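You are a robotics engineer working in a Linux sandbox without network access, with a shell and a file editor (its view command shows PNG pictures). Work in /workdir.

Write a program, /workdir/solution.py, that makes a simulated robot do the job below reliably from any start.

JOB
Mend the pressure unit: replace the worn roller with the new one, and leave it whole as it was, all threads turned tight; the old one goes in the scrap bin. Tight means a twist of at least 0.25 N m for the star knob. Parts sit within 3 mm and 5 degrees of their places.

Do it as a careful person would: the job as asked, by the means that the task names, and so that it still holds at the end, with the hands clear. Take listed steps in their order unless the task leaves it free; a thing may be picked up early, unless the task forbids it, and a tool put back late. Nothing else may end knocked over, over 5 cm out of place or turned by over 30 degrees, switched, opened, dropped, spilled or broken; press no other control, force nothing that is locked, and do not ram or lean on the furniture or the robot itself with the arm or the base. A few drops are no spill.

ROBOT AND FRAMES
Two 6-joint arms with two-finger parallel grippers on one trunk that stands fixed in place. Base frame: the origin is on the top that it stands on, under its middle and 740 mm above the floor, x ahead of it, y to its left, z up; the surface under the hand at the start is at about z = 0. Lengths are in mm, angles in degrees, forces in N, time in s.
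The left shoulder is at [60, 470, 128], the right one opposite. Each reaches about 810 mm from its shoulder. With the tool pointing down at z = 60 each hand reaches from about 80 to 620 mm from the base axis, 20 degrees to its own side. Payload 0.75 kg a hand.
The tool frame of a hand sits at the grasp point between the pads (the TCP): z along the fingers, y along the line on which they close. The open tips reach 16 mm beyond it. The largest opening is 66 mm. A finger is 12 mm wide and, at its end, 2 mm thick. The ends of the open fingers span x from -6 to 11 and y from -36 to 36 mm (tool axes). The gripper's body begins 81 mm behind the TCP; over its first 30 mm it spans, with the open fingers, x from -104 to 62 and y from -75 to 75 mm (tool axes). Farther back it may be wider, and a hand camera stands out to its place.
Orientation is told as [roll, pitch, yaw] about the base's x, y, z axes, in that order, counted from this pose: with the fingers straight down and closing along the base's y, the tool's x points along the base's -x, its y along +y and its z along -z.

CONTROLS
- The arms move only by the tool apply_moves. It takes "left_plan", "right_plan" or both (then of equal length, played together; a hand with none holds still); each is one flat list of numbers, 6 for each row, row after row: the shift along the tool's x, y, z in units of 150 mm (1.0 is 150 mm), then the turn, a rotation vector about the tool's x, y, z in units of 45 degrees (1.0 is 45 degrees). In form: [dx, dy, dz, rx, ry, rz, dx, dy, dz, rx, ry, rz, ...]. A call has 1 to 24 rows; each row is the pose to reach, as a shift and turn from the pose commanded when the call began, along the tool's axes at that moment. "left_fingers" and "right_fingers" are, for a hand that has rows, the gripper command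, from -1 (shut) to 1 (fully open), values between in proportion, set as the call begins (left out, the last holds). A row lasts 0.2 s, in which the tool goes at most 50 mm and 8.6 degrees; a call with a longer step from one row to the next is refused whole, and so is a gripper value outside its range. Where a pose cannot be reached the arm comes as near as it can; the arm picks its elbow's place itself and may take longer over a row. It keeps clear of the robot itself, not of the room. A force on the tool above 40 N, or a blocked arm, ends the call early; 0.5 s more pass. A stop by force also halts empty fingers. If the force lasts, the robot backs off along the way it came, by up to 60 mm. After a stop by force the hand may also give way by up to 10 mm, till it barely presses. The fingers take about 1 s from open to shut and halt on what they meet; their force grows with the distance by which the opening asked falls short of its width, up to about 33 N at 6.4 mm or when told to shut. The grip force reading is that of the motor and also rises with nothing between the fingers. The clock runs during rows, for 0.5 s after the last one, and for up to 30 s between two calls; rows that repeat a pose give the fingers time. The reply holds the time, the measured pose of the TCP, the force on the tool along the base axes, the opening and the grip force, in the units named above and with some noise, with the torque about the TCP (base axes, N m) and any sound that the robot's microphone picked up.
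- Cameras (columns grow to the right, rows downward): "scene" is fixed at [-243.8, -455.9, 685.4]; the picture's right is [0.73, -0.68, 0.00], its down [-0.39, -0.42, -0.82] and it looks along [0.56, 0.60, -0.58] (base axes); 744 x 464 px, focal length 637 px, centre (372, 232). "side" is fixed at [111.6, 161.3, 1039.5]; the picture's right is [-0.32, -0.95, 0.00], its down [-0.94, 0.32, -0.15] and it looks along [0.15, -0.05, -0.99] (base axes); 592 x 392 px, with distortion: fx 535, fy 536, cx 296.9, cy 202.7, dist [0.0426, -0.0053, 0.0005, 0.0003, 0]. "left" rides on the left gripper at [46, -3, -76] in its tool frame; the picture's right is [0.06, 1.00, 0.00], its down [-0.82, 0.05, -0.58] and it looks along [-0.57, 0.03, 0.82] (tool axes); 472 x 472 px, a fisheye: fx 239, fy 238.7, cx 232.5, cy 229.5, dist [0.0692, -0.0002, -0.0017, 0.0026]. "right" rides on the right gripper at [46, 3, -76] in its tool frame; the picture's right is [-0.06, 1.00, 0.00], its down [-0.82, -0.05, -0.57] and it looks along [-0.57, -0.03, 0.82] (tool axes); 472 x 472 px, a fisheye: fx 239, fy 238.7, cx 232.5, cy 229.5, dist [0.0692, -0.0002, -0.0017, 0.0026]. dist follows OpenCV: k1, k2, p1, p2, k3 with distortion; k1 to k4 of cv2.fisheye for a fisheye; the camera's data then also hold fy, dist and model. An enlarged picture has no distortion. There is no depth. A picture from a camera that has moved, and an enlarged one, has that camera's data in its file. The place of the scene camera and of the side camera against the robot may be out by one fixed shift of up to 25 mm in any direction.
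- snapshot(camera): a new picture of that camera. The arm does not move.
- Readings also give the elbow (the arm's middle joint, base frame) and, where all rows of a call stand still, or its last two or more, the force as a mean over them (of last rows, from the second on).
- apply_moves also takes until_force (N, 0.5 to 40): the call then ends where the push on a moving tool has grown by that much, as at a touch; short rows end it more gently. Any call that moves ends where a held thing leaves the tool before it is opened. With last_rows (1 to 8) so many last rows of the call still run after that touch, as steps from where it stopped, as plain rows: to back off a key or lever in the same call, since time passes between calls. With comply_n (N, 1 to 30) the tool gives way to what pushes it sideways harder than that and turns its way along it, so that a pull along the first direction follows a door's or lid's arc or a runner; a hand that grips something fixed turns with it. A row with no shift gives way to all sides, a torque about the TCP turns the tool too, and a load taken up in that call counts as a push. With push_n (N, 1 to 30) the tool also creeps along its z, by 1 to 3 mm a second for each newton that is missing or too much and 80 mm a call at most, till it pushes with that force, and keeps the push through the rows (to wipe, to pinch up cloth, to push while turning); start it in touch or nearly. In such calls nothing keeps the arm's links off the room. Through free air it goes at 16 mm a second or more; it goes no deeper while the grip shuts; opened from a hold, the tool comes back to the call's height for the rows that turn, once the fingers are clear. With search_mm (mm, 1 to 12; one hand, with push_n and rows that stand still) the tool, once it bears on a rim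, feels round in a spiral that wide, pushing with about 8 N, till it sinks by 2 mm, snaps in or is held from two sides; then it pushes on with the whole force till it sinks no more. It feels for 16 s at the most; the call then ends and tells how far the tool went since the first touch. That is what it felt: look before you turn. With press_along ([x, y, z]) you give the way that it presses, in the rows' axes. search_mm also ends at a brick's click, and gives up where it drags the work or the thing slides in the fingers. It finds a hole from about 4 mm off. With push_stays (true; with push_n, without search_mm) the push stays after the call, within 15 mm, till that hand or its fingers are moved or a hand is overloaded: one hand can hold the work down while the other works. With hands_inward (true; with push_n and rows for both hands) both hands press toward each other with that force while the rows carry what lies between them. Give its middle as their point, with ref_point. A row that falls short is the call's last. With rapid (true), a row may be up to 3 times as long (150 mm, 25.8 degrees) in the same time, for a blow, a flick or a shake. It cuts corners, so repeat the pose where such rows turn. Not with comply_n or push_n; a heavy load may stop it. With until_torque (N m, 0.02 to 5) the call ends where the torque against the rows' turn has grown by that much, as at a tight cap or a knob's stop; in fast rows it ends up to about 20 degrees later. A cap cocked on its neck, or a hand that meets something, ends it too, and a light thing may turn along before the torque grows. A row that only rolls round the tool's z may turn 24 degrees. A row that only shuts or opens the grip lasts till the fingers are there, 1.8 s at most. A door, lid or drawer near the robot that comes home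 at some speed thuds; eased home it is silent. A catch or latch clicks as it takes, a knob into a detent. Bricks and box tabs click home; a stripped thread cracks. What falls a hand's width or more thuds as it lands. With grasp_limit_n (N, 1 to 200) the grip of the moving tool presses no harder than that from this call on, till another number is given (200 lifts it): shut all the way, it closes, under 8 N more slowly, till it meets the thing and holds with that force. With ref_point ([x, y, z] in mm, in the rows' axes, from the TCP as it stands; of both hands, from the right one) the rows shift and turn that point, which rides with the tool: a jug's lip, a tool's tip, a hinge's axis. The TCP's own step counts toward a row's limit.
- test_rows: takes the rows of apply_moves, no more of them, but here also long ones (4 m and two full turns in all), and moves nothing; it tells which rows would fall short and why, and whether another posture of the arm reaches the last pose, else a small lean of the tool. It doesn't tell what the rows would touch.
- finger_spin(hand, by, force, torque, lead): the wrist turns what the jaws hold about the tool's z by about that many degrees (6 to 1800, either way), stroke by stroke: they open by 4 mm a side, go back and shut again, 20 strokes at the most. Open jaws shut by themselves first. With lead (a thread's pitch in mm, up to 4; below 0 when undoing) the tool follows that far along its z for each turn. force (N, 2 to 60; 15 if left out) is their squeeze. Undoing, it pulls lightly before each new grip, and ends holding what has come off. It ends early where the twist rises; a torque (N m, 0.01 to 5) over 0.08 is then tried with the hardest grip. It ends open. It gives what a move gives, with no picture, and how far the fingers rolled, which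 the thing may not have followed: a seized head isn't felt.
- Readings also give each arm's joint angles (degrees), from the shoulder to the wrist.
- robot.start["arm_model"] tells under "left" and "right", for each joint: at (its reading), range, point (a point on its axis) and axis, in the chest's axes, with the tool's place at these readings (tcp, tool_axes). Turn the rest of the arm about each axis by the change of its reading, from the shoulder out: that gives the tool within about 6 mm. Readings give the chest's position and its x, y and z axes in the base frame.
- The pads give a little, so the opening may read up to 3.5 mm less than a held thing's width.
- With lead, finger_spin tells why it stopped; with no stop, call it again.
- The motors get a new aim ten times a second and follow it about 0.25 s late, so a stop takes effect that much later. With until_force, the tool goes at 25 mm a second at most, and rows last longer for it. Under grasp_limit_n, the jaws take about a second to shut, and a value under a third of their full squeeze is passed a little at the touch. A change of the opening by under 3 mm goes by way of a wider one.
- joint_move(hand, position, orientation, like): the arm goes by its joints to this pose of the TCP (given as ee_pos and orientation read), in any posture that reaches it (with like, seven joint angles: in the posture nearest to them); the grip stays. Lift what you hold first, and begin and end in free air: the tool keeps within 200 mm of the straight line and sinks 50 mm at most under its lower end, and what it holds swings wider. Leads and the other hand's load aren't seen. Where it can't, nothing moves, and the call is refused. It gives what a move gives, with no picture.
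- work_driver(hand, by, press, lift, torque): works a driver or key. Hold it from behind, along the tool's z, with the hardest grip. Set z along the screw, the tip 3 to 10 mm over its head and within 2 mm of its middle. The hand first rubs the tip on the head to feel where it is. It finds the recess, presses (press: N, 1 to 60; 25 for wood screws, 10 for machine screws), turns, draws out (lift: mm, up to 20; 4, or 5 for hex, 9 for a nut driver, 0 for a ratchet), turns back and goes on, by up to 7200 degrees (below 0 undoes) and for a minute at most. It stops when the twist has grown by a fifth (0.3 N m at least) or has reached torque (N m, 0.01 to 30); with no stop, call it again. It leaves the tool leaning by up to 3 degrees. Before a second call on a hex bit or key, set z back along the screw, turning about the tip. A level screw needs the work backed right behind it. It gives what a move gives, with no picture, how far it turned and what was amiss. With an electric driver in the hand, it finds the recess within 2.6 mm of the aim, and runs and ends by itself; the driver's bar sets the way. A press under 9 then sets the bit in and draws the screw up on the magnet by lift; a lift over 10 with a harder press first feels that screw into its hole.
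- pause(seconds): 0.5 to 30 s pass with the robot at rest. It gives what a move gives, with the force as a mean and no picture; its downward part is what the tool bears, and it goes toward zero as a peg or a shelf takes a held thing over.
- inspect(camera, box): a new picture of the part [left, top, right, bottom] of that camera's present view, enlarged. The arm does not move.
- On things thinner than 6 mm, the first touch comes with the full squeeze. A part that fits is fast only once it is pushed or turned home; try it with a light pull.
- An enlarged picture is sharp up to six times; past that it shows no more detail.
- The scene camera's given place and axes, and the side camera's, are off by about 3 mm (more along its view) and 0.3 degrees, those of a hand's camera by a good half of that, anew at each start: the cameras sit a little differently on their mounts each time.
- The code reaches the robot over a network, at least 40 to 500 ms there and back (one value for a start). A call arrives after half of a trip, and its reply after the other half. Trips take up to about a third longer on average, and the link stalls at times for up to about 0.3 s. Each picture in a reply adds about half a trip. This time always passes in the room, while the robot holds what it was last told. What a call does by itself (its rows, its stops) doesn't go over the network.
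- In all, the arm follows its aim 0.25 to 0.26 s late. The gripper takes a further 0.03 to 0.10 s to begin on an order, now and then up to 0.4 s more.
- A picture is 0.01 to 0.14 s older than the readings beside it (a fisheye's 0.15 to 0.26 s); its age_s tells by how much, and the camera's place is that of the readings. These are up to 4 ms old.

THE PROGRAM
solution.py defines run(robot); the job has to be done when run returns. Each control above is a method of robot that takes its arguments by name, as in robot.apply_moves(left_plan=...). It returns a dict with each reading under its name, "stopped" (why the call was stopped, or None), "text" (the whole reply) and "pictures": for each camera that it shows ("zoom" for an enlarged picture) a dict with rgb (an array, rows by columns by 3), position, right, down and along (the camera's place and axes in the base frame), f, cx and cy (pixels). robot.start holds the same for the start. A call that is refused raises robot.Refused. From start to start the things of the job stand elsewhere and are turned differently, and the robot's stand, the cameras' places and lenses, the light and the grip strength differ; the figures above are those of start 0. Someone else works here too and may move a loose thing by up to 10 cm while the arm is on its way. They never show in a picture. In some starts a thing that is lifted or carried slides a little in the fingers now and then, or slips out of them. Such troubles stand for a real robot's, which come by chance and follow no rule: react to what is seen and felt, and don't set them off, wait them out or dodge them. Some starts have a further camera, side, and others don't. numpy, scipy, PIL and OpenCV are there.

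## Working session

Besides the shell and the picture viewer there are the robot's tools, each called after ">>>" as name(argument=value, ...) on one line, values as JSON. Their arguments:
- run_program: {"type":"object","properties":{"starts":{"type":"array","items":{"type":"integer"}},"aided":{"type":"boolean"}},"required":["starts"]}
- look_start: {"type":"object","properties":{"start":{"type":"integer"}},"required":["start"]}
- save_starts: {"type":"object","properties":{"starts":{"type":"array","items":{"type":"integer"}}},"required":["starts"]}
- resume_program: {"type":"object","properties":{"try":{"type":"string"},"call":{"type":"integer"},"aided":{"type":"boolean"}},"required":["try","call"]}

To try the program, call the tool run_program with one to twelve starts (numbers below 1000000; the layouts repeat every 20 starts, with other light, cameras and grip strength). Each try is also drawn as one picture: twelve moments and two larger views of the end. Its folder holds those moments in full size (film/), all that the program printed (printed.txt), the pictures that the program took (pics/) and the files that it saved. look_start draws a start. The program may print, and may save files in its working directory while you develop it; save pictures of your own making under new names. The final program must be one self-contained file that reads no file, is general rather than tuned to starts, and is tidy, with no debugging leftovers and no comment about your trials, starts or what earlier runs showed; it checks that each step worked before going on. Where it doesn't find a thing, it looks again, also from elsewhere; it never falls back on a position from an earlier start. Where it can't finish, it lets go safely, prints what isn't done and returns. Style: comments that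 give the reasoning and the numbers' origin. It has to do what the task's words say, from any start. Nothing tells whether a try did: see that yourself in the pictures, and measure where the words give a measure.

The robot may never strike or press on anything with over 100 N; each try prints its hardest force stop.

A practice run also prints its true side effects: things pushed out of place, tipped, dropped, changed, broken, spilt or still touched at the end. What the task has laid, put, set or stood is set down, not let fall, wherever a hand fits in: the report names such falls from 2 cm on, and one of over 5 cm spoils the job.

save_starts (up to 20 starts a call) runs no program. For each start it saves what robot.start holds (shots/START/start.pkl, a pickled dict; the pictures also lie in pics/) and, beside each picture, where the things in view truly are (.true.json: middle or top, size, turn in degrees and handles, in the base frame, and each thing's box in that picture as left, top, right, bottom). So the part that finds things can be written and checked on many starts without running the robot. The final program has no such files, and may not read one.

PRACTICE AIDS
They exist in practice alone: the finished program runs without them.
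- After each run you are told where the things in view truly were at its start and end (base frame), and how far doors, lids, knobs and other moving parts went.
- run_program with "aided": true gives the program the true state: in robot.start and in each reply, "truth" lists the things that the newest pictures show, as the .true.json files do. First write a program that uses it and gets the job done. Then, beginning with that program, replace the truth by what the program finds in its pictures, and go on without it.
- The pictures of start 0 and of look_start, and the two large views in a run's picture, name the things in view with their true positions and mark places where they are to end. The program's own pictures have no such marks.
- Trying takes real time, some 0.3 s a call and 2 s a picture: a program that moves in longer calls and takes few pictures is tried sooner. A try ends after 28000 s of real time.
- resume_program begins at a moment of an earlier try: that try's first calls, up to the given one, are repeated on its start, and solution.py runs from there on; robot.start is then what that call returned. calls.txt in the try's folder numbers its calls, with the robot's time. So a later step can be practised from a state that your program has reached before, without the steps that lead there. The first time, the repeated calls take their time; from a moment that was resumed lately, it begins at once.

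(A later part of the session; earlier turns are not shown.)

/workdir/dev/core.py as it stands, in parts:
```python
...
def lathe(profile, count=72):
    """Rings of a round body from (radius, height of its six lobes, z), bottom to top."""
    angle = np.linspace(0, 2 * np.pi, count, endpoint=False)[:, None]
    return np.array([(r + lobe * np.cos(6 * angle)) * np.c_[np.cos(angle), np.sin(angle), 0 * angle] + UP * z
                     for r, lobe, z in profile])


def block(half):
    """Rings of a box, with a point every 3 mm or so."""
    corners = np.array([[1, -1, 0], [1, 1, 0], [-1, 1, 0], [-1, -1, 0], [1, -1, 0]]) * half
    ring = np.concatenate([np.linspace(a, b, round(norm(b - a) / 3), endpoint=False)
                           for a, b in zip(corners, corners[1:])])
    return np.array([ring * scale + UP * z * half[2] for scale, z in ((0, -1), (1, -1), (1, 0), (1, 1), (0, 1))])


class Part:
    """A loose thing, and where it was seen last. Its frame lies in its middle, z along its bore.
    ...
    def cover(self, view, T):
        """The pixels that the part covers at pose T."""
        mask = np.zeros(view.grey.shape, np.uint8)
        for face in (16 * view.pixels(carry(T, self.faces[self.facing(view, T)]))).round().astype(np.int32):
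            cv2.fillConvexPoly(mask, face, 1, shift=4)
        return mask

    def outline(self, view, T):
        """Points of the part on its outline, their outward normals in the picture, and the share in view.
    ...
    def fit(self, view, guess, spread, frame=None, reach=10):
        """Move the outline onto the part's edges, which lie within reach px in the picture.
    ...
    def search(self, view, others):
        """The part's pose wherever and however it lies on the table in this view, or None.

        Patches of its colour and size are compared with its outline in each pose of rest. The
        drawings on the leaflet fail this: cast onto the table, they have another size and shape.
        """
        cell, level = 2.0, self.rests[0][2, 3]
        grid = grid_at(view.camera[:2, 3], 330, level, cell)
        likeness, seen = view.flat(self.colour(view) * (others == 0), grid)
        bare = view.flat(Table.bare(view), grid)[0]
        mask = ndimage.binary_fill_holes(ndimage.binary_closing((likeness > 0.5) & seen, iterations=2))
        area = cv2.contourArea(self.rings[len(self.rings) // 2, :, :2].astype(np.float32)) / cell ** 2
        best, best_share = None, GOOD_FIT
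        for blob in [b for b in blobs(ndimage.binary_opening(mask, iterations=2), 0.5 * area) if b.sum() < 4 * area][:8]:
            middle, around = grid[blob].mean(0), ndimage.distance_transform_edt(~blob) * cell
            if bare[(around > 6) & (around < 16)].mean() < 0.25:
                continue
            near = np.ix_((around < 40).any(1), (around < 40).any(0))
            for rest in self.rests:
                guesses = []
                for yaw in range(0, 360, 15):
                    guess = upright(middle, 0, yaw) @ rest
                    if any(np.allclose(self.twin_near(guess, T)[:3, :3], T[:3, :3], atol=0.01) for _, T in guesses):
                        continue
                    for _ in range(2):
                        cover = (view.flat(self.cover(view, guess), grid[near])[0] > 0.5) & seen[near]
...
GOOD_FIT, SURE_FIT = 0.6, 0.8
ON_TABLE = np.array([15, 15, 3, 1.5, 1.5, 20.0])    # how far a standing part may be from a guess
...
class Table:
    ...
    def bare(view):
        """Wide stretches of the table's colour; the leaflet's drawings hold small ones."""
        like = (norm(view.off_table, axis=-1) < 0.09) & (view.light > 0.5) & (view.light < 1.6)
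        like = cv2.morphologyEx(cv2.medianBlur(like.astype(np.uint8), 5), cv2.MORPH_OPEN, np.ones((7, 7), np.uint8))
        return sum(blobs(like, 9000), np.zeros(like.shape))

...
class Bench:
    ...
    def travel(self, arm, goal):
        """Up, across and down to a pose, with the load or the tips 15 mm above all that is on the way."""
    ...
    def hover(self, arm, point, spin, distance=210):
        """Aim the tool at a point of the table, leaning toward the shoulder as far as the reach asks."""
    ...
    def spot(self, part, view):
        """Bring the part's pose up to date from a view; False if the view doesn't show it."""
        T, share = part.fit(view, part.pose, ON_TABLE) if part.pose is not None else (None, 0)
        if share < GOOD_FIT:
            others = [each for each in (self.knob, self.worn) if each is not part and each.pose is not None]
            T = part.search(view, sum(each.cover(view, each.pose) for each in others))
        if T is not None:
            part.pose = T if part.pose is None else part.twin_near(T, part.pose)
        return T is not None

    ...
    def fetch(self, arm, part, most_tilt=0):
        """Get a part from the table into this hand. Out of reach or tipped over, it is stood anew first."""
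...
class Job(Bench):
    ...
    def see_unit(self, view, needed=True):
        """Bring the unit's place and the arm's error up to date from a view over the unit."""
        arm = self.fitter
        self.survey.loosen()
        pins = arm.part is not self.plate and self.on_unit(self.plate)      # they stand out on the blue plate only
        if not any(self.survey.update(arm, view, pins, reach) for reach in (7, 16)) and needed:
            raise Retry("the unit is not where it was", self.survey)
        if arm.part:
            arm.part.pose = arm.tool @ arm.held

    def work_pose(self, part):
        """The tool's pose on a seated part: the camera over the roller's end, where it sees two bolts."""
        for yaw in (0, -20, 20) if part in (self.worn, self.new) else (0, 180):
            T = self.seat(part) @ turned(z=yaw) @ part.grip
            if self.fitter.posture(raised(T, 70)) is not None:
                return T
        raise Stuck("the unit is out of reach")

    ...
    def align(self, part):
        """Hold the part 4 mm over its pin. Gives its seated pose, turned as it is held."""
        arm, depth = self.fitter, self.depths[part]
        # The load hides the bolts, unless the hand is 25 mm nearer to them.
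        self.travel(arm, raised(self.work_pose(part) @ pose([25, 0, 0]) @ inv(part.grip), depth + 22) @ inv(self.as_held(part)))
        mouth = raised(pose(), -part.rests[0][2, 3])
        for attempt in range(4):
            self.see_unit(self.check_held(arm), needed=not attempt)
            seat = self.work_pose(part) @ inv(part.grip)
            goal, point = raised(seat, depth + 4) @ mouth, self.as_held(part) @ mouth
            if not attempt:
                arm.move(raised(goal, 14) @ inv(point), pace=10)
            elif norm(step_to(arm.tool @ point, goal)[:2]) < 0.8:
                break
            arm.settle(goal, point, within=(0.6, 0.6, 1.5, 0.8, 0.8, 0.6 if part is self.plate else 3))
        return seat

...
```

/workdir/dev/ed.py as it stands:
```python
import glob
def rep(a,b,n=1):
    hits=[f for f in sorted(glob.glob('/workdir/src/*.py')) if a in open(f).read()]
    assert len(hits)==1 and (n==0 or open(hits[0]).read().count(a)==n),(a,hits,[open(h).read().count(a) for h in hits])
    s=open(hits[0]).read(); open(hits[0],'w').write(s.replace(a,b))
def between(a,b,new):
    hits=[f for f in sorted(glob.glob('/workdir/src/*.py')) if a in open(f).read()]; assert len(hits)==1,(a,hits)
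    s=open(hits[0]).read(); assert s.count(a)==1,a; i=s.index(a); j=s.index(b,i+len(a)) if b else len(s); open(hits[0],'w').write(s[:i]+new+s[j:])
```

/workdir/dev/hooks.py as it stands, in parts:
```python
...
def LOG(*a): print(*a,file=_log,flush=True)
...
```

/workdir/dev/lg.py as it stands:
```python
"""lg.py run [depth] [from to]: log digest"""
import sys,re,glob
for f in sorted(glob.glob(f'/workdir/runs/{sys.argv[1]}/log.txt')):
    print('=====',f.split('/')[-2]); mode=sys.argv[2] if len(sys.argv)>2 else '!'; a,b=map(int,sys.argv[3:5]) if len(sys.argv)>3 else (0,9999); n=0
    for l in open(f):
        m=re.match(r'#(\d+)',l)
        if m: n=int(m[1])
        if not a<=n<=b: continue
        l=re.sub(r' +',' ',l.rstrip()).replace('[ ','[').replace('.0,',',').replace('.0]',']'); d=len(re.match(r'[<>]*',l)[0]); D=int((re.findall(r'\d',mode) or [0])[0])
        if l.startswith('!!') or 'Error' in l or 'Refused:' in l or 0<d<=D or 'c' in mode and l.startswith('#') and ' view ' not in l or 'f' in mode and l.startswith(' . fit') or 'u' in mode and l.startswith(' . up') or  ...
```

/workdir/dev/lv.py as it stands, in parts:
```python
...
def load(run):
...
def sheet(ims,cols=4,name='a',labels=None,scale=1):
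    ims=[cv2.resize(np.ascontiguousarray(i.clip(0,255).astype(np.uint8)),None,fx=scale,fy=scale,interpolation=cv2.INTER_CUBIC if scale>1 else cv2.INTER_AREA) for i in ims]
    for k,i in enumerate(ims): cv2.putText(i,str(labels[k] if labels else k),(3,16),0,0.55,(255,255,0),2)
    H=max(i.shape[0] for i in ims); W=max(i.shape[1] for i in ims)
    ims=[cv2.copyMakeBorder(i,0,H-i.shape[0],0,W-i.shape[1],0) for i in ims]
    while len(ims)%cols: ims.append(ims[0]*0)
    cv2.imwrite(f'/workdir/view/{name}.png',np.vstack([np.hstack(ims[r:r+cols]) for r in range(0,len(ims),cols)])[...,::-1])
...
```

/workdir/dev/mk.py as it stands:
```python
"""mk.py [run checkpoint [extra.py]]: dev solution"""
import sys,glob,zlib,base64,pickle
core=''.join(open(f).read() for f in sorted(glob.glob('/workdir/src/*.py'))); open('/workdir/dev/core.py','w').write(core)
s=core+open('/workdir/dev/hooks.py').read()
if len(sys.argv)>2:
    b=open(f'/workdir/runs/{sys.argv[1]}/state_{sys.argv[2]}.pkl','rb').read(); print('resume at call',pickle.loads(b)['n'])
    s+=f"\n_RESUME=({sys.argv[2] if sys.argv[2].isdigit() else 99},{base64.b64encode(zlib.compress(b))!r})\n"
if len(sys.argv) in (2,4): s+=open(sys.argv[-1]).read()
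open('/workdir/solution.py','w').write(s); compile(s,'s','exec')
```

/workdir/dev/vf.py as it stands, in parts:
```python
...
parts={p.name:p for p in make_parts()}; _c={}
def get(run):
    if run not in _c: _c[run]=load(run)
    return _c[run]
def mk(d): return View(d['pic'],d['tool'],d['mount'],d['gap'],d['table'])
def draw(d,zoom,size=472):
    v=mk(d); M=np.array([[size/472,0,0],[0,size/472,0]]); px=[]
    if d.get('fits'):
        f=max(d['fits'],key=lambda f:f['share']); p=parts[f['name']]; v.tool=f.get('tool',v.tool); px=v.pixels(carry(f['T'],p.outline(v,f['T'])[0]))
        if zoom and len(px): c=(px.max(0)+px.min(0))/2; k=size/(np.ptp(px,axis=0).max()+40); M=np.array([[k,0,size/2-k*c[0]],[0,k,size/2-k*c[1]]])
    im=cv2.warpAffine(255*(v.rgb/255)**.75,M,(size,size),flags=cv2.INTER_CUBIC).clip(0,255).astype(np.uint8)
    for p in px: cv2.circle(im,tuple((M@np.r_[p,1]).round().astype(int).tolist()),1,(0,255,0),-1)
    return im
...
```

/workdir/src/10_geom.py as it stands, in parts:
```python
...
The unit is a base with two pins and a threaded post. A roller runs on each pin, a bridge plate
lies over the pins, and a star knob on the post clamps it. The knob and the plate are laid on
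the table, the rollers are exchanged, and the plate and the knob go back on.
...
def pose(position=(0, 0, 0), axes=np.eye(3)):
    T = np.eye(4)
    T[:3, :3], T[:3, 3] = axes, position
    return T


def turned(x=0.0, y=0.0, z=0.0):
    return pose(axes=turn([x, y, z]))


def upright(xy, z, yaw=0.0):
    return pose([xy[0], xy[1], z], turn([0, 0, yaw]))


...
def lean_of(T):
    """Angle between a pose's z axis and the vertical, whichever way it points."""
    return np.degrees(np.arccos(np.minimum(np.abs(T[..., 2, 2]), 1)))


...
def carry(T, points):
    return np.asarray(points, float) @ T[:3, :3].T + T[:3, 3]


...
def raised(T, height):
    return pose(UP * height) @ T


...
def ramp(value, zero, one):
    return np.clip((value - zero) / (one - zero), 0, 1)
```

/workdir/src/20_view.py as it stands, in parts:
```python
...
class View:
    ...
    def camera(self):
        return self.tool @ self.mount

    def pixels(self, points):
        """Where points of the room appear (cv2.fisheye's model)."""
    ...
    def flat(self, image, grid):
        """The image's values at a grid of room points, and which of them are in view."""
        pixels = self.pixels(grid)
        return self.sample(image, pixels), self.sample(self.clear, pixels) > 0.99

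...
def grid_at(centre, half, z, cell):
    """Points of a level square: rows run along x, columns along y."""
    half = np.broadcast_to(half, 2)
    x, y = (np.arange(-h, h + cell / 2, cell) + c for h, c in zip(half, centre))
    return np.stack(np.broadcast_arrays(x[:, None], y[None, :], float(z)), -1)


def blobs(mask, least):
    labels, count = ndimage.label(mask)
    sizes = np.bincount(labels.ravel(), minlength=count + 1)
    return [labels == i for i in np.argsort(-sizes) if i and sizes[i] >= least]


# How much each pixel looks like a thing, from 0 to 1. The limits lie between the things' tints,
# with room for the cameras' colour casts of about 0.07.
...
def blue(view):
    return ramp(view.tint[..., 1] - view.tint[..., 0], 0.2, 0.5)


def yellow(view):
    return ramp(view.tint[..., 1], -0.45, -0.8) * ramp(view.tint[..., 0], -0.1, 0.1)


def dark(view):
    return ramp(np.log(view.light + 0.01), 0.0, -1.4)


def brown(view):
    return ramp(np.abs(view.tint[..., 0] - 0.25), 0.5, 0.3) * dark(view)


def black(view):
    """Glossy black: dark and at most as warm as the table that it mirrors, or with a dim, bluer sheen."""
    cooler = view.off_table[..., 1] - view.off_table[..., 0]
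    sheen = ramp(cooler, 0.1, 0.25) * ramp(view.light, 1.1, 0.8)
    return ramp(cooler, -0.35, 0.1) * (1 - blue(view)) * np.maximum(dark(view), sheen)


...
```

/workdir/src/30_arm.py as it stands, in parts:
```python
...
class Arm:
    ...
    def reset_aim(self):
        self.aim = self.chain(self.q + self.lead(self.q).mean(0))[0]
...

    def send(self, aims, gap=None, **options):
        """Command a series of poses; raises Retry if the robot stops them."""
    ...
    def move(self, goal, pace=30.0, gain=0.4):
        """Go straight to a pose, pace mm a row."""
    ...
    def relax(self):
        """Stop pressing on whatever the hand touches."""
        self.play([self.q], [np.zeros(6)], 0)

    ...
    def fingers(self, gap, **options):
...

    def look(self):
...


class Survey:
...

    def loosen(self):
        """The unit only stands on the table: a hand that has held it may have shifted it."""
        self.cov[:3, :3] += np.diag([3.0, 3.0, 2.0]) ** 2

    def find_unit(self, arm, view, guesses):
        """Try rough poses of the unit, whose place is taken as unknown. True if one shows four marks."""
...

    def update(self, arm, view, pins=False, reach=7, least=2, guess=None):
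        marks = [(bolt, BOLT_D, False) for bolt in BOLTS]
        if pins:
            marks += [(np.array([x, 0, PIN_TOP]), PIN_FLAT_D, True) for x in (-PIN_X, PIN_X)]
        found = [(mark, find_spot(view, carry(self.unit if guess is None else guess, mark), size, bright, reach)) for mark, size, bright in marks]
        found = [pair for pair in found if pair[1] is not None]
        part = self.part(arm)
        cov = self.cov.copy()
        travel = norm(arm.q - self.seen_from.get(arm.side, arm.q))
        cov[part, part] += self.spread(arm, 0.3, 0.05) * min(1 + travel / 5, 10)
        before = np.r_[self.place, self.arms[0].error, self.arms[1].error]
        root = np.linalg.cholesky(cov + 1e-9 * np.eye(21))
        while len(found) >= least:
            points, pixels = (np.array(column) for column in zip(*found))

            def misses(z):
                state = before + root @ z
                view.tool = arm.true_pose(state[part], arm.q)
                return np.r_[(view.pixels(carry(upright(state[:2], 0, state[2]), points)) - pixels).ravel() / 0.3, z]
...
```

View /workdir/view/a.png

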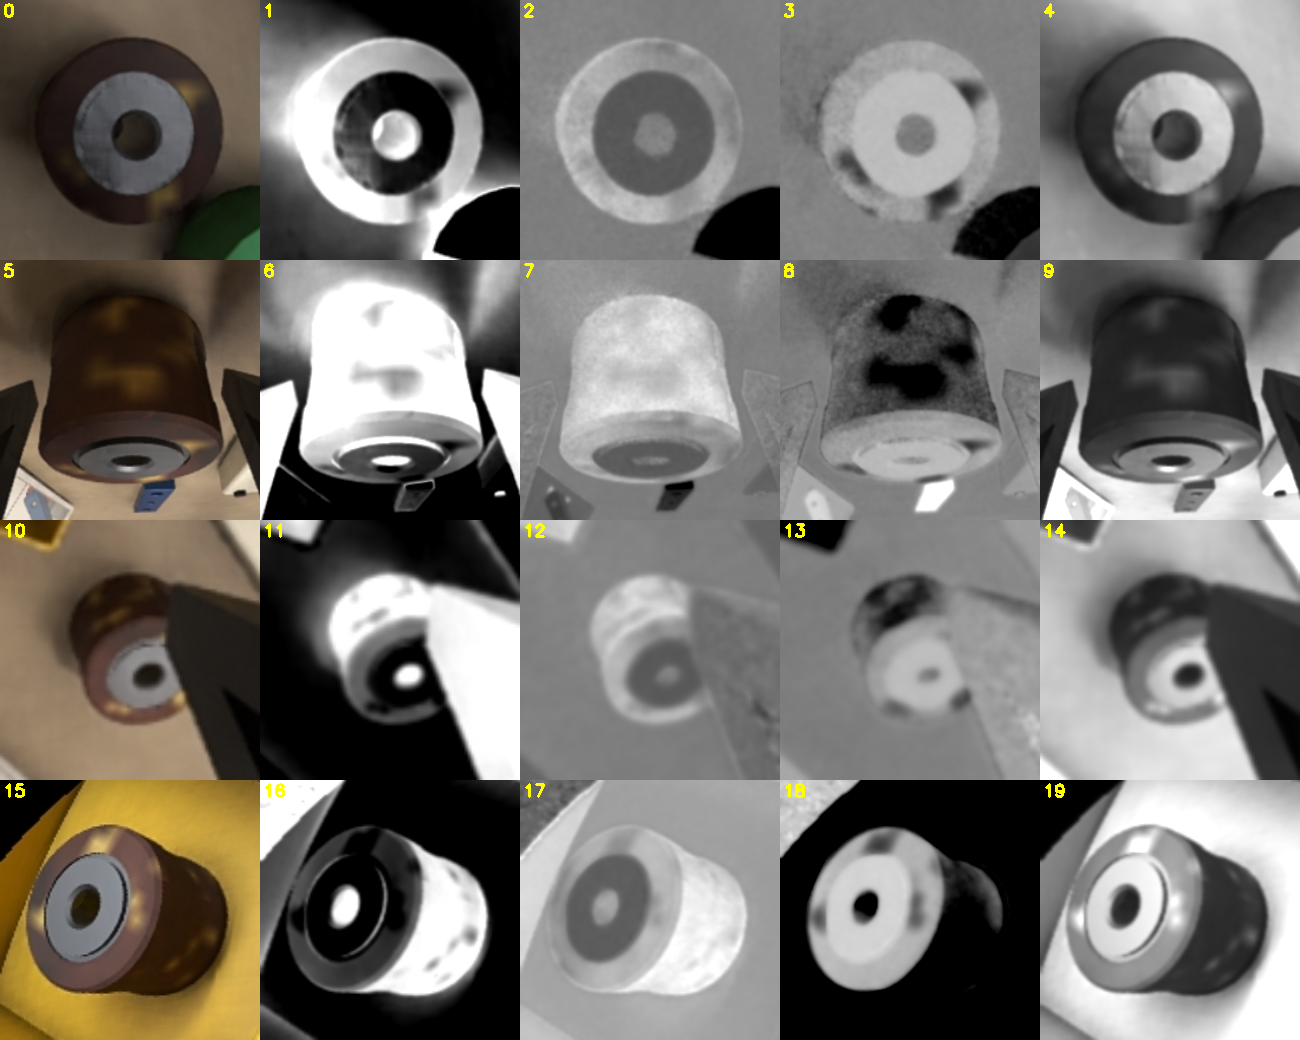

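```bash
cd /workdir/dev && cat > /tmp/p1.py <<'EOF'
from ed import *
between('''def brown(view):''','''def black(view):''','''def brown(view):
    """Redder than the table, which a shadow isn't, but neither the new roller's red nor the bright bin."""
    redder = view.off_table[..., 0]
    return ramp(redder, 0.02, 0.16) * ramp(redder, 0.7, 0.5) * (1 - yellow(view) * ramp(view.light, 0.3, 0.55))


''')
between('''def dark(view):''','''def brown''','')
rep('''    return ramp(cooler, -0.35, 0.1) * (1 - blue(view)) * np.maximum(dark(view), sheen)''','''    dark = ramp(np.log(view.light + 0.01), 0.0, -1.4)
    return ramp(cooler, -0.35, 0.1) * (1 - blue(view)) * np.maximum(dark, sheen)''')
EOF
python3 - < /tmp/p1.py && cd .. && python3 dev/mk.py; cat > dev/t10.py <<'EOF'
from vf import *
import glob
def tyre(w,h,c,e):
    zs=np.linspace(-h,h,7)
    return lathe([(0,0,-22.5),(18,0,-22.5),(18,0,-e),(28-c,0,-e),(28,0,c-e),*((28-w*np.cos(np.pi*z/2/h),0,z) for z in zs),(28,0,e-c),(28-c,0,e),(18,0,e),(18,0,22.5),(0,0,22.5)])
W=parts['worn roller']; cases=[]
for r in sorted(glob.glob('/workdir/runs/01[45]*')):
    run=r.split('/')[-1]; V=load(run); n=0
    for i,d in enumerate(V):
        if d.get('fits') and d['fits'][0]['name']=='worn roller' and d['side']=='right' and d['fits'][0]['share']>.35:
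            f=d['fits'][0]; v=mk(d); eye=carry(inv(f['T']),v.camera[:3,3])
            if norm(eye[:2])>55 and n<3: cases.append((run,i,v,f)); n+=1
print(len(cases),[round(100*c[3]['share']) for c in cases])
for a in [(0,16,1.5,21.5),(1,16,1.5,21.5),(2,16,1.5,21.5),(3,16,1.5,21.5),(2,12,1.5,21.5),(2,16,1.5,20.5),(2,14,2,21),(2,16,1,20)]:
    P=Part('w',tyre(*a),brown,W.twins,W.rests)
    s=[P.fit(v,f['guess'],*f['a'],**f['k'])[1] for _,_,v,f in cases]; print(a,round(np.mean(s),3),[round(100*x) for x in s])
EOF
time python3 dev/t10.py
```

```text
3 [86, 44, 84]
(0, 16, 1.5, 21.5) 0.914 [94, 89, 91]
(1, 16, 1.5, 21.5) 0.936 [94, 90, 97]
(2, 16, 1.5, 21.5) 0.848 [86, 79, 89]
(3, 16, 1.5, 21.5) 0.805 [79, 78, 85]
(2, 12, 1.5, 21.5) 0.841 [88, 78, 86]
(2, 16, 1.5, 20.5) 0.839 [90, 71, 91]
(2, 14, 2, 21) 0.878 [94, 82, 87]
(2, 16, 1, 20) 0.869 [93, 79, 89]
real	0m4.374s
user	0m3.900s
sys	0m0.518s
```

```bash
cd /workdir && cat > dev/ts.py <<'EOF'
"""ts.py runglob stride [names]: search replay"""
from vf import *
import glob, collections
from multiprocessing import Pool
def work(r):
    run=r.split('/')[-1]; V=load(run); out=[]
    for i,d in list(enumerate(V))[::int(sys.argv[2])]:
        if d['gap']<60: continue
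        v=mk(d); TP={n:upright(t[0],t[0][2],t[1]) for n,t in d['truth'].items() if n in parts}
        for n,T in TP.items():
            if len(sys.argv)>3 and n.split()[0] not in sys.argv[3:]: continue
            p=parts[n]
            if T[2,3]>30: continue
            vis=p.outline(v,T)[2] if norm(T[:2,3]-v.camera[:2,3])<300 else 0
            if vis<.5 and i%3: continue
            others=sum(parts[o].cover(v,d['poses'][o]) for o in ('star knob','worn roller') if o!=n and d['poses'][o] is not None)
            F=p.search(v,others); dist=norm(T[:3,3]-v.camera[:3,3]); steep=(v.camera[2,3]-T[2,3])/dist
            if F is None: k='miss' if vis>.9 and steep>.6 else None
            elif norm(F[:2,3]-T[:2,3])>25: k='FALSE'
            elif lean_of(F)>20 or (n=='star knob' and F[2,2]<0): k='POSE'
            else: k='ok'
            if k: out.append((n,k,f'{run}:{i}'))
    return out
R=sum(Pool(2).map(work,sorted(glob.glob('/workdir/runs/'+sys.argv[1]))),[])
G=collections.defaultdict(list)
for n,k,w in R: G[n,k].append(w.replace('_start','/'))
for k in sorted(G): print(k,len(G[k]),'' if k[1]=='ok' else ' '.join(G[k][:14]))
EOF
time OMP_NUM_THREADS=1 python3 dev/ts.py '01[45]*' 2
```

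```text
('bridge plate', 'FALSE') 1 014/25:40
('bridge plate', 'ok') 37 
('new roller', 'POSE') 4 014/35:62 015/32:6 015/32:78 015/35:6
('new roller', 'ok') 90 
('scrap bin', 'miss') 11 014/21:28 015/21:30 015/32:28 015/32:44 015/32:60 015/32:76 015/32:92 015/32:108 015/32:124 015/32:140 015/35:26
('scrap bin', 'ok') 42 
('star knob', 'FALSE') 1 014/38:54
('star knob', 'POSE') 12 014/21:20 014/35:42 014/35:62 014/35:88 014/38:66 015/21:22 015/32:20 015/32:40 015/32:78 015/32:126 015/35:48 015/35:64
('star knob', 'ok') 28 
('worn roller', 'FALSE') 9 014/38:36 015/23:26 015/32:28 015/32:42 015/32:60 015/32:66 015/32:108 015/32:114 015/35:30
('worn roller', 'miss') 18 014/21:40 014/23:34 014/25:28 014/35:28 014/35:42 014/35:62 014/38:28 014/38:34 015/21:30 015/21:38 015/23:32 015/24:30 015/26:44 015/26:50
real	1m16.741s
user	1m48.022s
sys	0m0.813s
```

```bash
cd /workdir && cat > dev/vs.py <<'EOF'
"""vs.py name run/start:view ...: search shown"""
from vf import *
ims=[];lab=[]
for a in sys.argv[1:]:
    if ':' not in a: p=[q for n,q in parts.items() if n.startswith(a)][0]; continue
    run,i=a.replace('/','_start').split(':'); d=get(run)[int(i)]; v=mk(d)
    others=sum(parts[o].cover(v,d['poses'][o]) for o in ('star knob','worn roller') if o!=p.name and d['poses'][o] is not None)
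    log=[]; f0=Part.fit
    def fit(s,*a,**k):
        T,sh=f0(s,*a,**k); log.append(f'({T[0,3]:.0f},{T[1,3]:.0f},{T[2,3]:.0f}|{np.degrees(np.arccos(np.clip(T[2,2],-1,1))):.0f}){sh:.2f}'); return T,sh
    Part.fit=fit; F=p.search(v,others); Part.fit=f0
    im=v.rgb.copy(); im[...,2]+=150*p.colour(v)*v.clear; im=im.clip(0,255).astype(np.uint8)
    if F is not None:
        for q in v.pixels(carry(F,p.outline(v,F)[0])): cv2.circle(im,tuple(q.round().astype(int).tolist()),1,(0,255,0),-1)
    print(a,p.name,d['truth'].get(p.name),*log); ims.append(im[:400]); lab.append(a)
sheet(ims,min(4,len(ims)),'a',lab,.85)
EOF
python3 dev/vs.py worn 014/38:36 015/23:26 015/32:28 015/35:30 014/21:40 014/25:28 014/35:28 015/26:44 bridge 014/25:40 star 014/38:54 014/21:20 scrap 014/21:28;  cp view/a.png view/b.png; python3 dev/vs.py star 014/35:42 014/35:88 014/38:66 015/32:40 015/35:48 new 014/35:62 015/32:6 scrap 015/32:28 015/35:26
```

```text
014/38:36 worn roller ([301.0, -77.0, 27.0], -93.0, 0) (371,-116,29|90)0.68
015/23:26 worn roller ([206.0, -46.0, 23.0], -50.0, 0) (301,-31,27|0)0.70 (300,-30,28|90)0.59
015/32:28 worn roller ([185.0, -29.0, 23.0], -137.0, 0) (397,65,25|0)0.90 (394,62,28|90)0.83
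015/35:30 worn roller ([390.0, 45.0, 23.0], -98.0, 0) (189,-72,27|0)0.73 (191,-70,29|90)0.77
014/21:40 worn roller ([-55.0, 97.0, 23.0], -41.0, 0)
014/25:28 worn roller ([133.0, -47.0, 23.0], -98.0, 0)
014/35:28 worn roller ([43.0, 103.0, 23.0], -122.0, 0)
015/26:44 worn roller ([191.0, -50.0, 23.0], -58.0, 0) (340,-49,23|0)0.44 (339,-48,29|90)0.59
014/25:40 bridge plate ([330.0, 358.0, 5.0], -100.0, 0) (339,387,5|0)0.74
014/38:54 star knob ([449.0, 175.0, 13.0], -139.0, 0) (156,89,12|0)0.41 (154,90,14|50)0.57 (153,88,18|90)0.67 (158,78,13|180)0.32
014/21:20 star knob ([161.0, 143.0, 13.0], -162.0, 0) (166,144,13|0)0.40 (162,140,15|50)0.55 (171,142,19|90)0.60 (158,148,13|180)0.79
014/21:28 scrap bin ([311.0, -146.0, 25.0], -71.0, 0) (320,-143,19|0)0.68
014/35:42 star knob ([165.0, 147.0, 13.0], -139.0, 0) (132,-15,18|90)0.27 (171,146,13|0)0.65 (174,145,16|50)0.57 (168,135,18|90)0.47 (171,155,13|180)0.91
014/35:88 star knob ([165.0, 147.0, 13.0], -139.0, 0) (168,149,13|0)0.76 (170,143,15|50)0.58 (172,143,18|90)0.72 (162,152,13|180)0.90
014/38:66 star knob ([449.0, 175.0, 13.0], -139.0, 0) (456,173,11|0)0.76 (455,175,15|50)0.52 (449,170,19|90)0.55 (460,175,13|180)0.88
015/32:40 star knob ([170.0, 183.0, 13.0], -119.0, 0) (179,167,12|0)0.39 (176,168,15|50)0.56 (180,170,19|90)0.53 (176,182,12|180)0.74
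015/35:48 star knob ([164.0, 148.0, 13.0], -139.0, 0) (173,141,13|0)0.53 (170,146,15|50)0.56 (176,147,18|90)0.47 (164,158,12|180)0.72
014/35:62 new roller ([39.0, -115.0, 28.0], -65.0, 90) (33,-114,22|0)0.48 (38,-113,29|90)0.94
015/32:6 new roller ([397.0, 79.0, 23.0], -179.0, 0) (400,68,27|90)0.90
015/32:28 scrap bin ([204.0, -181.0, 25.0], -52.0, 0) (208,-188,16|1)0.73
015/35:26 scrap bin ([347.0, -128.0, 25.0], -62.0, 0) (353,-127,20|0)0.70
```

View /workdir/view/b.png

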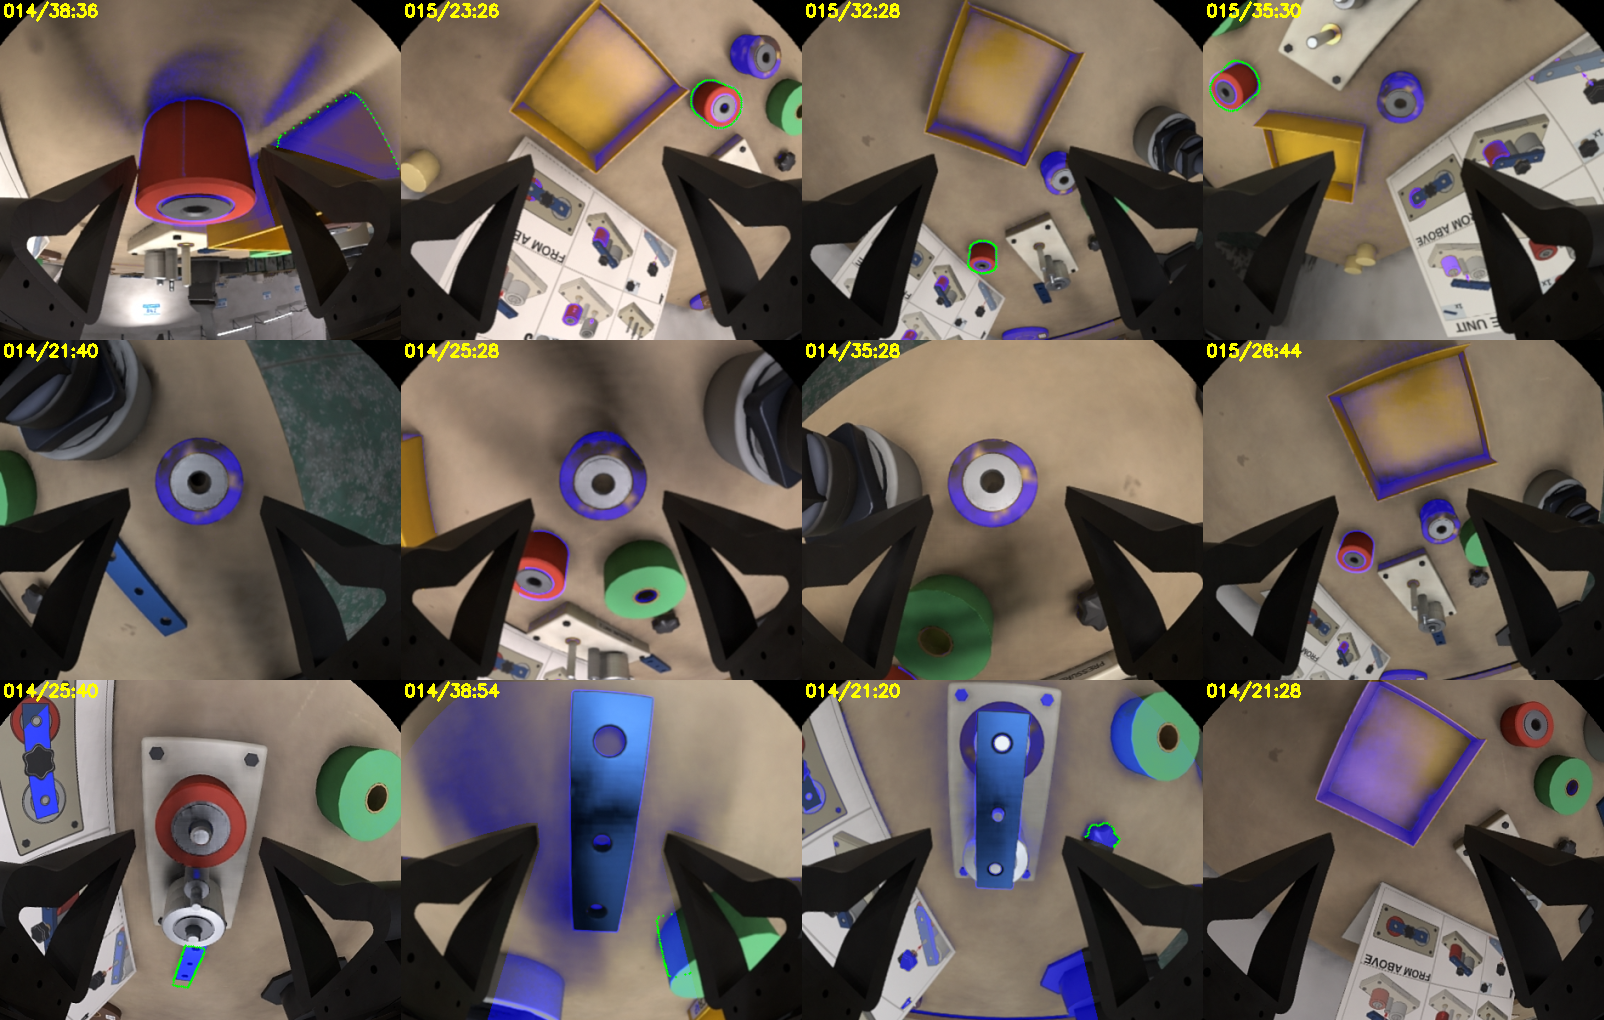

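```bash
cd /workdir/dev && cat > /tmp/p1.py <<'EOF'
from ed import *
rep('''    return ramp(cooler, -0.35, 0.1) * (1 - blue(view)) * np.maximum(dark, sheen)''','''    hueless = ramp(cooler, -0.35, 0.1) * ramp(view.tint[..., 0], -0.4, -0.2)     # not blue or green either
    return hueless * np.maximum(dark, sheen)''')
between('''        mask = ndimage.binary_fill_holes(ndimage.binary_closing(''','''            middle, around =''','''        area = cv2.contourArea(self.rings[len(self.rings) // 2, :, :2].astype(np.float32)) / cell ** 2
        # Thin fringes of other things go; then gaps of up to 16 mm (glue stains) and a roller's hub are filled.
        mask = ndimage.binary_opening((likeness > 0.5) & seen)
        mask = ndimage.binary_erosion(ndimage.binary_fill_holes(ndimage.binary_dilation(mask, iterations=5)), iterations=5)
        best, best_share = None, GOOD_FIT
        for blob in [blob for blob in blobs(mask, 0.5 * area) if blob.sum() < 4 * area][:8]:
''')
rep('''            if bare[(around > 6) & (around < 16)].mean() < 0.25:''','''            if likeness[blob].mean() < 0.3 or bare[(around > 6) & (around < 16)].mean() < 0.25:''')
rep('''            others = [each for each in (self.knob, self.worn) if each is not part and each.pose is not None]
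''','''            others = [each for each in (self.knob, self.worn, self.new) if each is not part and each.pose is not None]
''')
rep('''    def loosen(self):
        """The unit only stands on the table: a hand that has held it may have shifted it."""
        self.cov[:3, :3] += np.diag([3.0, 3.0, 2.0]) ** 2

''','')
rep('''        self.survey.loosen()
''','')
rep('''        cov = self.cov.copy()
''','''        cov = self.cov.copy()
        if loose:       # the unit only stands on the table, and a hand may have shifted it
            cov[:3, :3] += np.diag([3.0, 3.0, 2.0]) ** 2
''')
rep("def update(self, arm, view, pins=False, reach=7, least=2, guess=None):","def update(self, arm, view, pins, reach, least, loose=False, guess=None):")
rep('''        if not any(self.survey.update(arm, view, pins, reach) for reach in (7, 16)) and needed:''',
'''        if not any(self.survey.update(arm, view, pins, reach, least, loose=least > 1)
                   for reach, least in ((7, 2), (16, 2), (5, 1))) and needed:''')
rep('''        # The load hides the bolts, unless the hand is 25 mm nearer to them.
        self.travel(arm, raised(self.work_pose(part) @ pose([25, 0, 0])''','''        # The first look is from a little aside, where the load leaves at least one bolt in view.
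        self.travel(arm, raised(self.work_pose(part) @ pose([25, 14, 0])''')
EOF
python3 - < /tmp/p1.py && cd .. && sed -i "s/for o in ('star knob','worn roller')/for o in ('star knob','worn roller','new roller')/" dev/ts.py dev/vs.py && cat > dev/x1.py <<'EOF'
def _run(robot):
    J=Job(robot); A=J.fitter; K=J.knob
    def show():
        A.move(raised(A.tool,60)); A.look(); A.relax(); t=_S['truth']['star knob']; LOG('X knob',t)
        K.pose=upright(t[0],t[0][2],t[1])
        for sp,dist in ((0,210),(0,110),(120,110)):
            J.hover(A,np.array(t[0][:2]),sp,dist+t[0][2]); A.look()
        return t
    for h in (28,60,90,120,100,80):
        J.fetch(A,K); A.move(raised(A.tool,h-30)@turned(y=h/6)); A.part=None
        try: A.send([A.aim@pose([k*h/20,0,-k*2]) for k in range(1,5)],45)
        except Retry: A.reset_aim()
        A.fingers(66); t=show()
        if t[2]>5: break
EOF
python3 dev/mk.py 014_start25 6 dev/x1.py; cat > /tmp/t.py <<'EOF'
import sys; sys.path.insert(0,'/workdir/dev')
from vf import *
import glob
B=parts['scrap bin']; cases=[]
for r in sorted(glob.glob('/workdir/runs/015*')):
    for i,d in [(i,d) for i,d in enumerate(load(r.split('/')[-1])) if d.get('fits') and d['fits'][-1]['name']=='scrap bin' and d['gap']>60][:2]:
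        t=d['truth']['scrap bin']; cases.append((mk(d),upright(t[0],25,t[1])))
for half,k in (((70,80,25),1),((68,78,25),1),((67,77,25),1),((70,80,25),.9),((68,78,25),.93),((68,78,24),1)):
    R=block(np.array(half,float)); R[1,:,:2]*=k; R[2,:,:2]*=(1+k)/2
    P=Part('b',R,yellow,B.twins,B.rests); F=[P.fit(v,T,ON_TABLE,reach=16) for v,T in cases]
    print(half,k,[round(100*f[1]) for f in F],np.mean([f[0][:3,3]-c[1][:3,3] for f,c in zip(F,cases)],0))
EOF
python3 /tmp/t.py; time OMP_NUM_THREADS=1 python3 dev/ts.py '01[45]*' 2 worn new bridge
```

```text
resume at call 298
(70, 80, 25) 1 [71, 79, 74, 73, 80, 68, 68, 56, 93, 73, 92, 70] [ 4.5  1.4 -5.5]
(68, 78, 25) 1 [85, 80, 71, 73, 81, 69, 69, 56, 100, 74, 91, 70] [ 4.3  1.9 -0.8]
(67, 77, 25) 1 [84, 86, 58, 71, 80, 68, 67, 74, 99, 81, 93, 70] [ 4.0  2.0 -0.1]
(70, 80, 25) 0.9 [93, 75, 74, 73, 80, 68, 64, 72, 93, 73, 92, 70] [ 4.1  2.2 -4.8]
(68, 78, 25) 0.93 [88, 79, 71, 73, 81, 69, 65, 73, 100, 74, 91, 70] [3.9 2.2 0.0]
(68, 78, 24) 1 [84, 81, 71, 73, 81, 69, 74, 57, 100, 74, 92, 70] [4.3 2.0 0.1]
('bridge plate', 'ok') 34 
('new roller', 'POSE') 1 015/35:12
('new roller', 'ok') 92 
('worn roller', 'FALSE') 1 014/38:36
('worn roller', 'miss') 19 014/21:40 014/23:34 014/25:28 014/35:28 014/35:42 014/35:62 014/38:28 014/38:34 015/21:30 015/21:38 015/23:32 015/24:30 015/26:50 015/32:30
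('worn roller', 'ok') 1 
real	0m31.702s
user	0m50.011s
sys	0m0.749s
```

```bash
cd /workdir && cat > /tmp/t.py <<'EOF'
import sys; sys.path.insert(0,'/workdir/dev')
from vf import *
ims=[]
for run,i in (('014_start21',40),('014_start25',28),('015_start24',30)):
    d=get(run)[i]; v=mk(d); t=d['truth']['worn roller'][0]; g=grid_at(t[:2],60,22.5,2.0); l,seen=v.flat(brown(v),g)
    m=ndimage.binary_opening((l>.5)&seen); m2=ndimage.binary_erosion(ndimage.binary_fill_holes(ndimage.binary_dilation(m,iterations=5)),iterations=5)
    ims.append(cv2.resize(np.dstack([l*255,m*255,m2*255]).astype(np.float32),(300,300),interpolation=0))
B=parts['scrap bin']
for run,i in (('015_start32',28),('015_start35',26)):
    d=get(run)[i]; v=mk(d); t=d['truth']['scrap bin']; T,s=B.fit(v,upright(t[0],25,t[1]),ON_TABLE); d['fits']=[dict(name='scrap bin',T=T,share=s)]; ims.append(draw(d,True,300))
sheet(ims,5)
EOF
python3 /tmp/t.py
```

```text
(no output)
```

View /workdir/view/a.png

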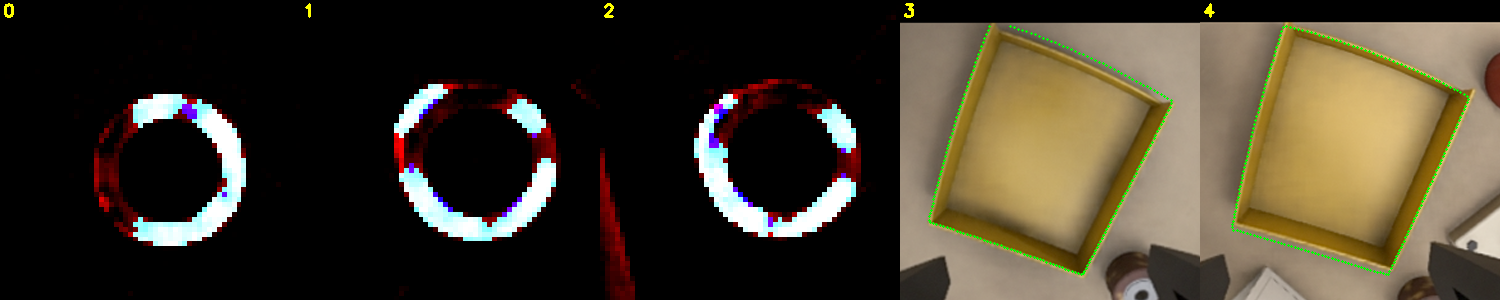

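>>> resume_program(try="014_start25", call=298, aided=true)

```text
start 25: the program ran to its end; ended at 518 s after 23 calls; force stops 0; side effects: none; picture: runs/016_start25/film.png
truly, at the start (base frame, mm): steel roller middle [330.0, 195.0, 51.0], turned -90.0 degrees; new roller middle [239.0, -22.0, 23.0], turned -80.0 degrees; bridge plate middle [330.0, 150.0, 79.0], turned -90.0 degrees; star knob middle [330.0, 150.0, 96.0], turned -90.0 degrees; worn roller middle [330.0, 105.0, 51.0], turned -90.0 degrees; scrap bin top [326.0, -205.0, 4.0], turned -58.0 degrees; leaflet middle [512.0, 192.0, 133.0], turned -93.0 degrees; pressure unit base middle [330.0, 150.0, 46.0], turned -90.0 degrees; scrap bin middle [326.0, -205.0, 25.0], turned -58.0 degrees; label roll middle [180.0, 70.0, 20.0], turned -90.0 degrees
truly, at the end (base frame, mm): steel roller middle [330.0, 195.0, 51.0], turned -90.0 degrees; new roller middle [330.0, 105.0, 51.0], turned 51.0 degrees; bridge plate middle [330.0, 150.0, 79.0], turned -90.0 degrees; star knob middle [225.0, 169.0, 15.0], turned -115.0 degrees; worn roller middle [324.0, -208.0, 27.0], turned -97.0 degrees; scrap bin top [326.0, -204.0, 4.0], turned -58.0 degrees; pressure unit base middle [330.0, 150.0, 46.0], turned -90.0 degrees; label roll middle [180.0, 70.0, 20.0], turned -90.0 degrees; scrap bin middle [326.0, -204.0, 25.0], turned -58.0 degrees; leaflet middle [512.0, 192.0, 133.0], turned -93.0 degrees
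calls 321 t 517.5 cpu 1
```

```bash
cd /workdir/dev && cat > /tmp/p1.py <<'EOF'
from ed import *
between('''        # Thin fringes of other things go;''','''            middle, around =''','''        mask = ndimage.binary_opening((likeness > 0.5) & seen)      # without the thin fringes of other things
        best, best_share = None, GOOD_FIT
        for blob in [blob for blob in hulls(mask, 5) if 0.5 * area < blob.sum() < 4 * area][:8]:
''')
rep('''# How much each pixel looks like''','''def hulls(mask, gap):
    """Convex hulls of the mask's patches; those under twice gap cells apart count as one."""
    groups = [np.argwhere(group & mask)[:, ::-1] for group in blobs(ndimage.distance_transform_edt(~mask) <= gap, 1)]
    return [cv2.fillConvexPoly(np.zeros(mask.shape, np.uint8), cv2.convexHull(cells.astype(np.int32)), 1) > 0
            for cells in groups]


# How much each pixel looks like''')
EOF
python3 - < /tmp/p1.py && cd .. && python3 dev/mk.py; cat > /tmp/t.py <<'EOF'
import sys; sys.path.insert(0,'/workdir/dev')
from vf import *
import glob
B=parts['scrap bin']; cases=[]
for r in sorted(glob.glob('/workdir/runs/015*')):
    for i,d in [(i,d) for i,d in enumerate(load(r.split('/')[-1])) if d.get('fits') and d['fits'][-1]['name']=='scrap bin' and d['gap']>60][:2]:
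        t=d['truth']['scrap bin']; cases.append((mk(d),upright(t[0],25,t[1])))
for half in ((69,77,25),(68,76,25),(66,78,25),(66,76,25),(65,77,25),(66,80,25)):
    R=block(np.array(half,float))
    P=Part('b',R,yellow,B.twins,B.rests); F=[P.fit(v,T,ON_TABLE,reach=16) for v,T in cases]
    print(half,[round(100*f[1]) for f in F],np.mean([f[0][:3,3]-c[1][:3,3] for f,c in zip(F,cases)],0))
EOF
python3 /tmp/t.py; time OMP_NUM_THREADS=1 python3 dev/ts.py '01[45]*' 2; python3 dev/lg.py 016_start25 x; python3 dev/vs.py star 016/25:3 016/25:4 016/25:5 016/25:6
```

```text
(69, 77, 25) [87, 95, 91, 81, 93, 79, 67, 54, 100, 87, 91, 75] [ 4.2  1.9 -3.1]
(68, 76, 25) [87, 93, 89, 84, 94, 76, 70, 56, 100, 86, 91, 75] [ 3.9  2.3 -0.6]
(66, 78, 25) [79, 79, 70, 56, 55, 68, 63, 73, 100, 59, 93, 69] [ 4.1  1.3 -1.4]
(66, 76, 25) [84, 92, 70, 61, 74, 68, 68, 74, 99, 64, 93, 68] [3.9 1.8 1.3]
(65, 77, 25) [78, 80, 70, 56, 63, 68, 64, 73, 100, 59, 70, 69] [ 4.3  1.2 -0.9]
(66, 80, 25) [64, 74, 73, 58, 59, 44, 63, 72, 100, 58, 94, 45] [2.5 1.7 1.4]
===== 016_start25
X knob ([225, 169, 15], -115, 51)
016/25:3 star knob ([225.0, 169.0, 15.0], -115.0, 51) (232,168,12|0)0.42 (227,170,13|51)0.80 (228,167,19|90)0.42 (230,171,12|180)0.40
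016/25:4 star knob ([225.0, 169.0, 15.0], -115.0, 51) (231,168,12|0)0.49 (226,170,13|50)0.88 (226,170,18|90)0.47 (231,169,12|180)0.47
016/25:5 star knob ([225.0, 169.0, 15.0], -115.0, 51) (36,18,12|0)0.49 (37,19,15|50)0.30 (38,11,18|90)0.38 (32,13,12|180)0.31 (231,168,12|0)0.37 (227,169,12|51)0.79 (227,170,17|90)0.47 (232,168,12|180)0.38
016/25:6 star knob ([225.0, 169.0, 15.0], -115.0, 51) (35,380,12|0)0.44 (34,383,15|50)0.47 (34,378,18|90)0.56 (26,388,12|180)0.32 (231,168,12|0)0.49 (227,170,13|51)0.84 (226,171,18|90)0.42 (230,171,12|180)0.42multiprocessing.pool.RemoteTraceback: 
"""
Traceback (most recent call last):
  File "/workdir/dev/ts.py", line 17, in work
    F=p.search(v,others); dist=norm(T[:3,3]-v.camera[:3,3]); steep=(v.camera[2,3]-T[2,3])/dist
  File "/workdir/dev/core.py", line 437, in search
    for blob in [blob for blob in hulls(mask, 5) if 0.5 * area < blob.sum() < 4 * area][:8]:
                                  ~~~~~^^^^^^^^^
  File "/workdir/dev/core.py", line 202, in hulls
    return [cv2.fillConvexPoly(np.zeros(mask.shape, np.uint8), cv2.convexHull(cells.astype(np.int32)), 1) > 0
            ~~~~~~~~~~~~~~~~~~^^^^^^^^^^^^^^^^^^^^^^^^^^^^^^^^^^^^^^^^^^^^^^^^^^^^^^^^^^^^^^^^^^^^^^^^^^^
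cv2.error: OpenCV(4.12.0) /io/opencv/modules/imgproc/src/drawing.cpp:2404: error: (-215:Assertion failed) points.checkVector(2, CV_32S) >= 0 in function 'fillConvexPoly'

"""

The above exception was the direct cause of the following exception:

Traceback (most recent call last):
  File "/workdir/dev/ts.py", line 24, in <module>
    R=sum(Pool(2).map(work,sorted(glob.glob('/workdir/runs/'+sys.argv[1]))),[])
          ~~~~~~~~~~~^^^^^^^^^^^^^^^^^^^^^^^^^^^^^^^^^^^^^^^^^^^^^^^^^^^^^^
cv2.error: OpenCV(4.12.0) /io/opencv/modules/imgproc/src/drawing.cpp:2404: error: (-215:Assertion failed) points.checkVector(2, CV_32S) >= 0 in function 'fillConvexPoly'


real	0m9.893s
user	0m15.380s
sys	0m0.437s
```

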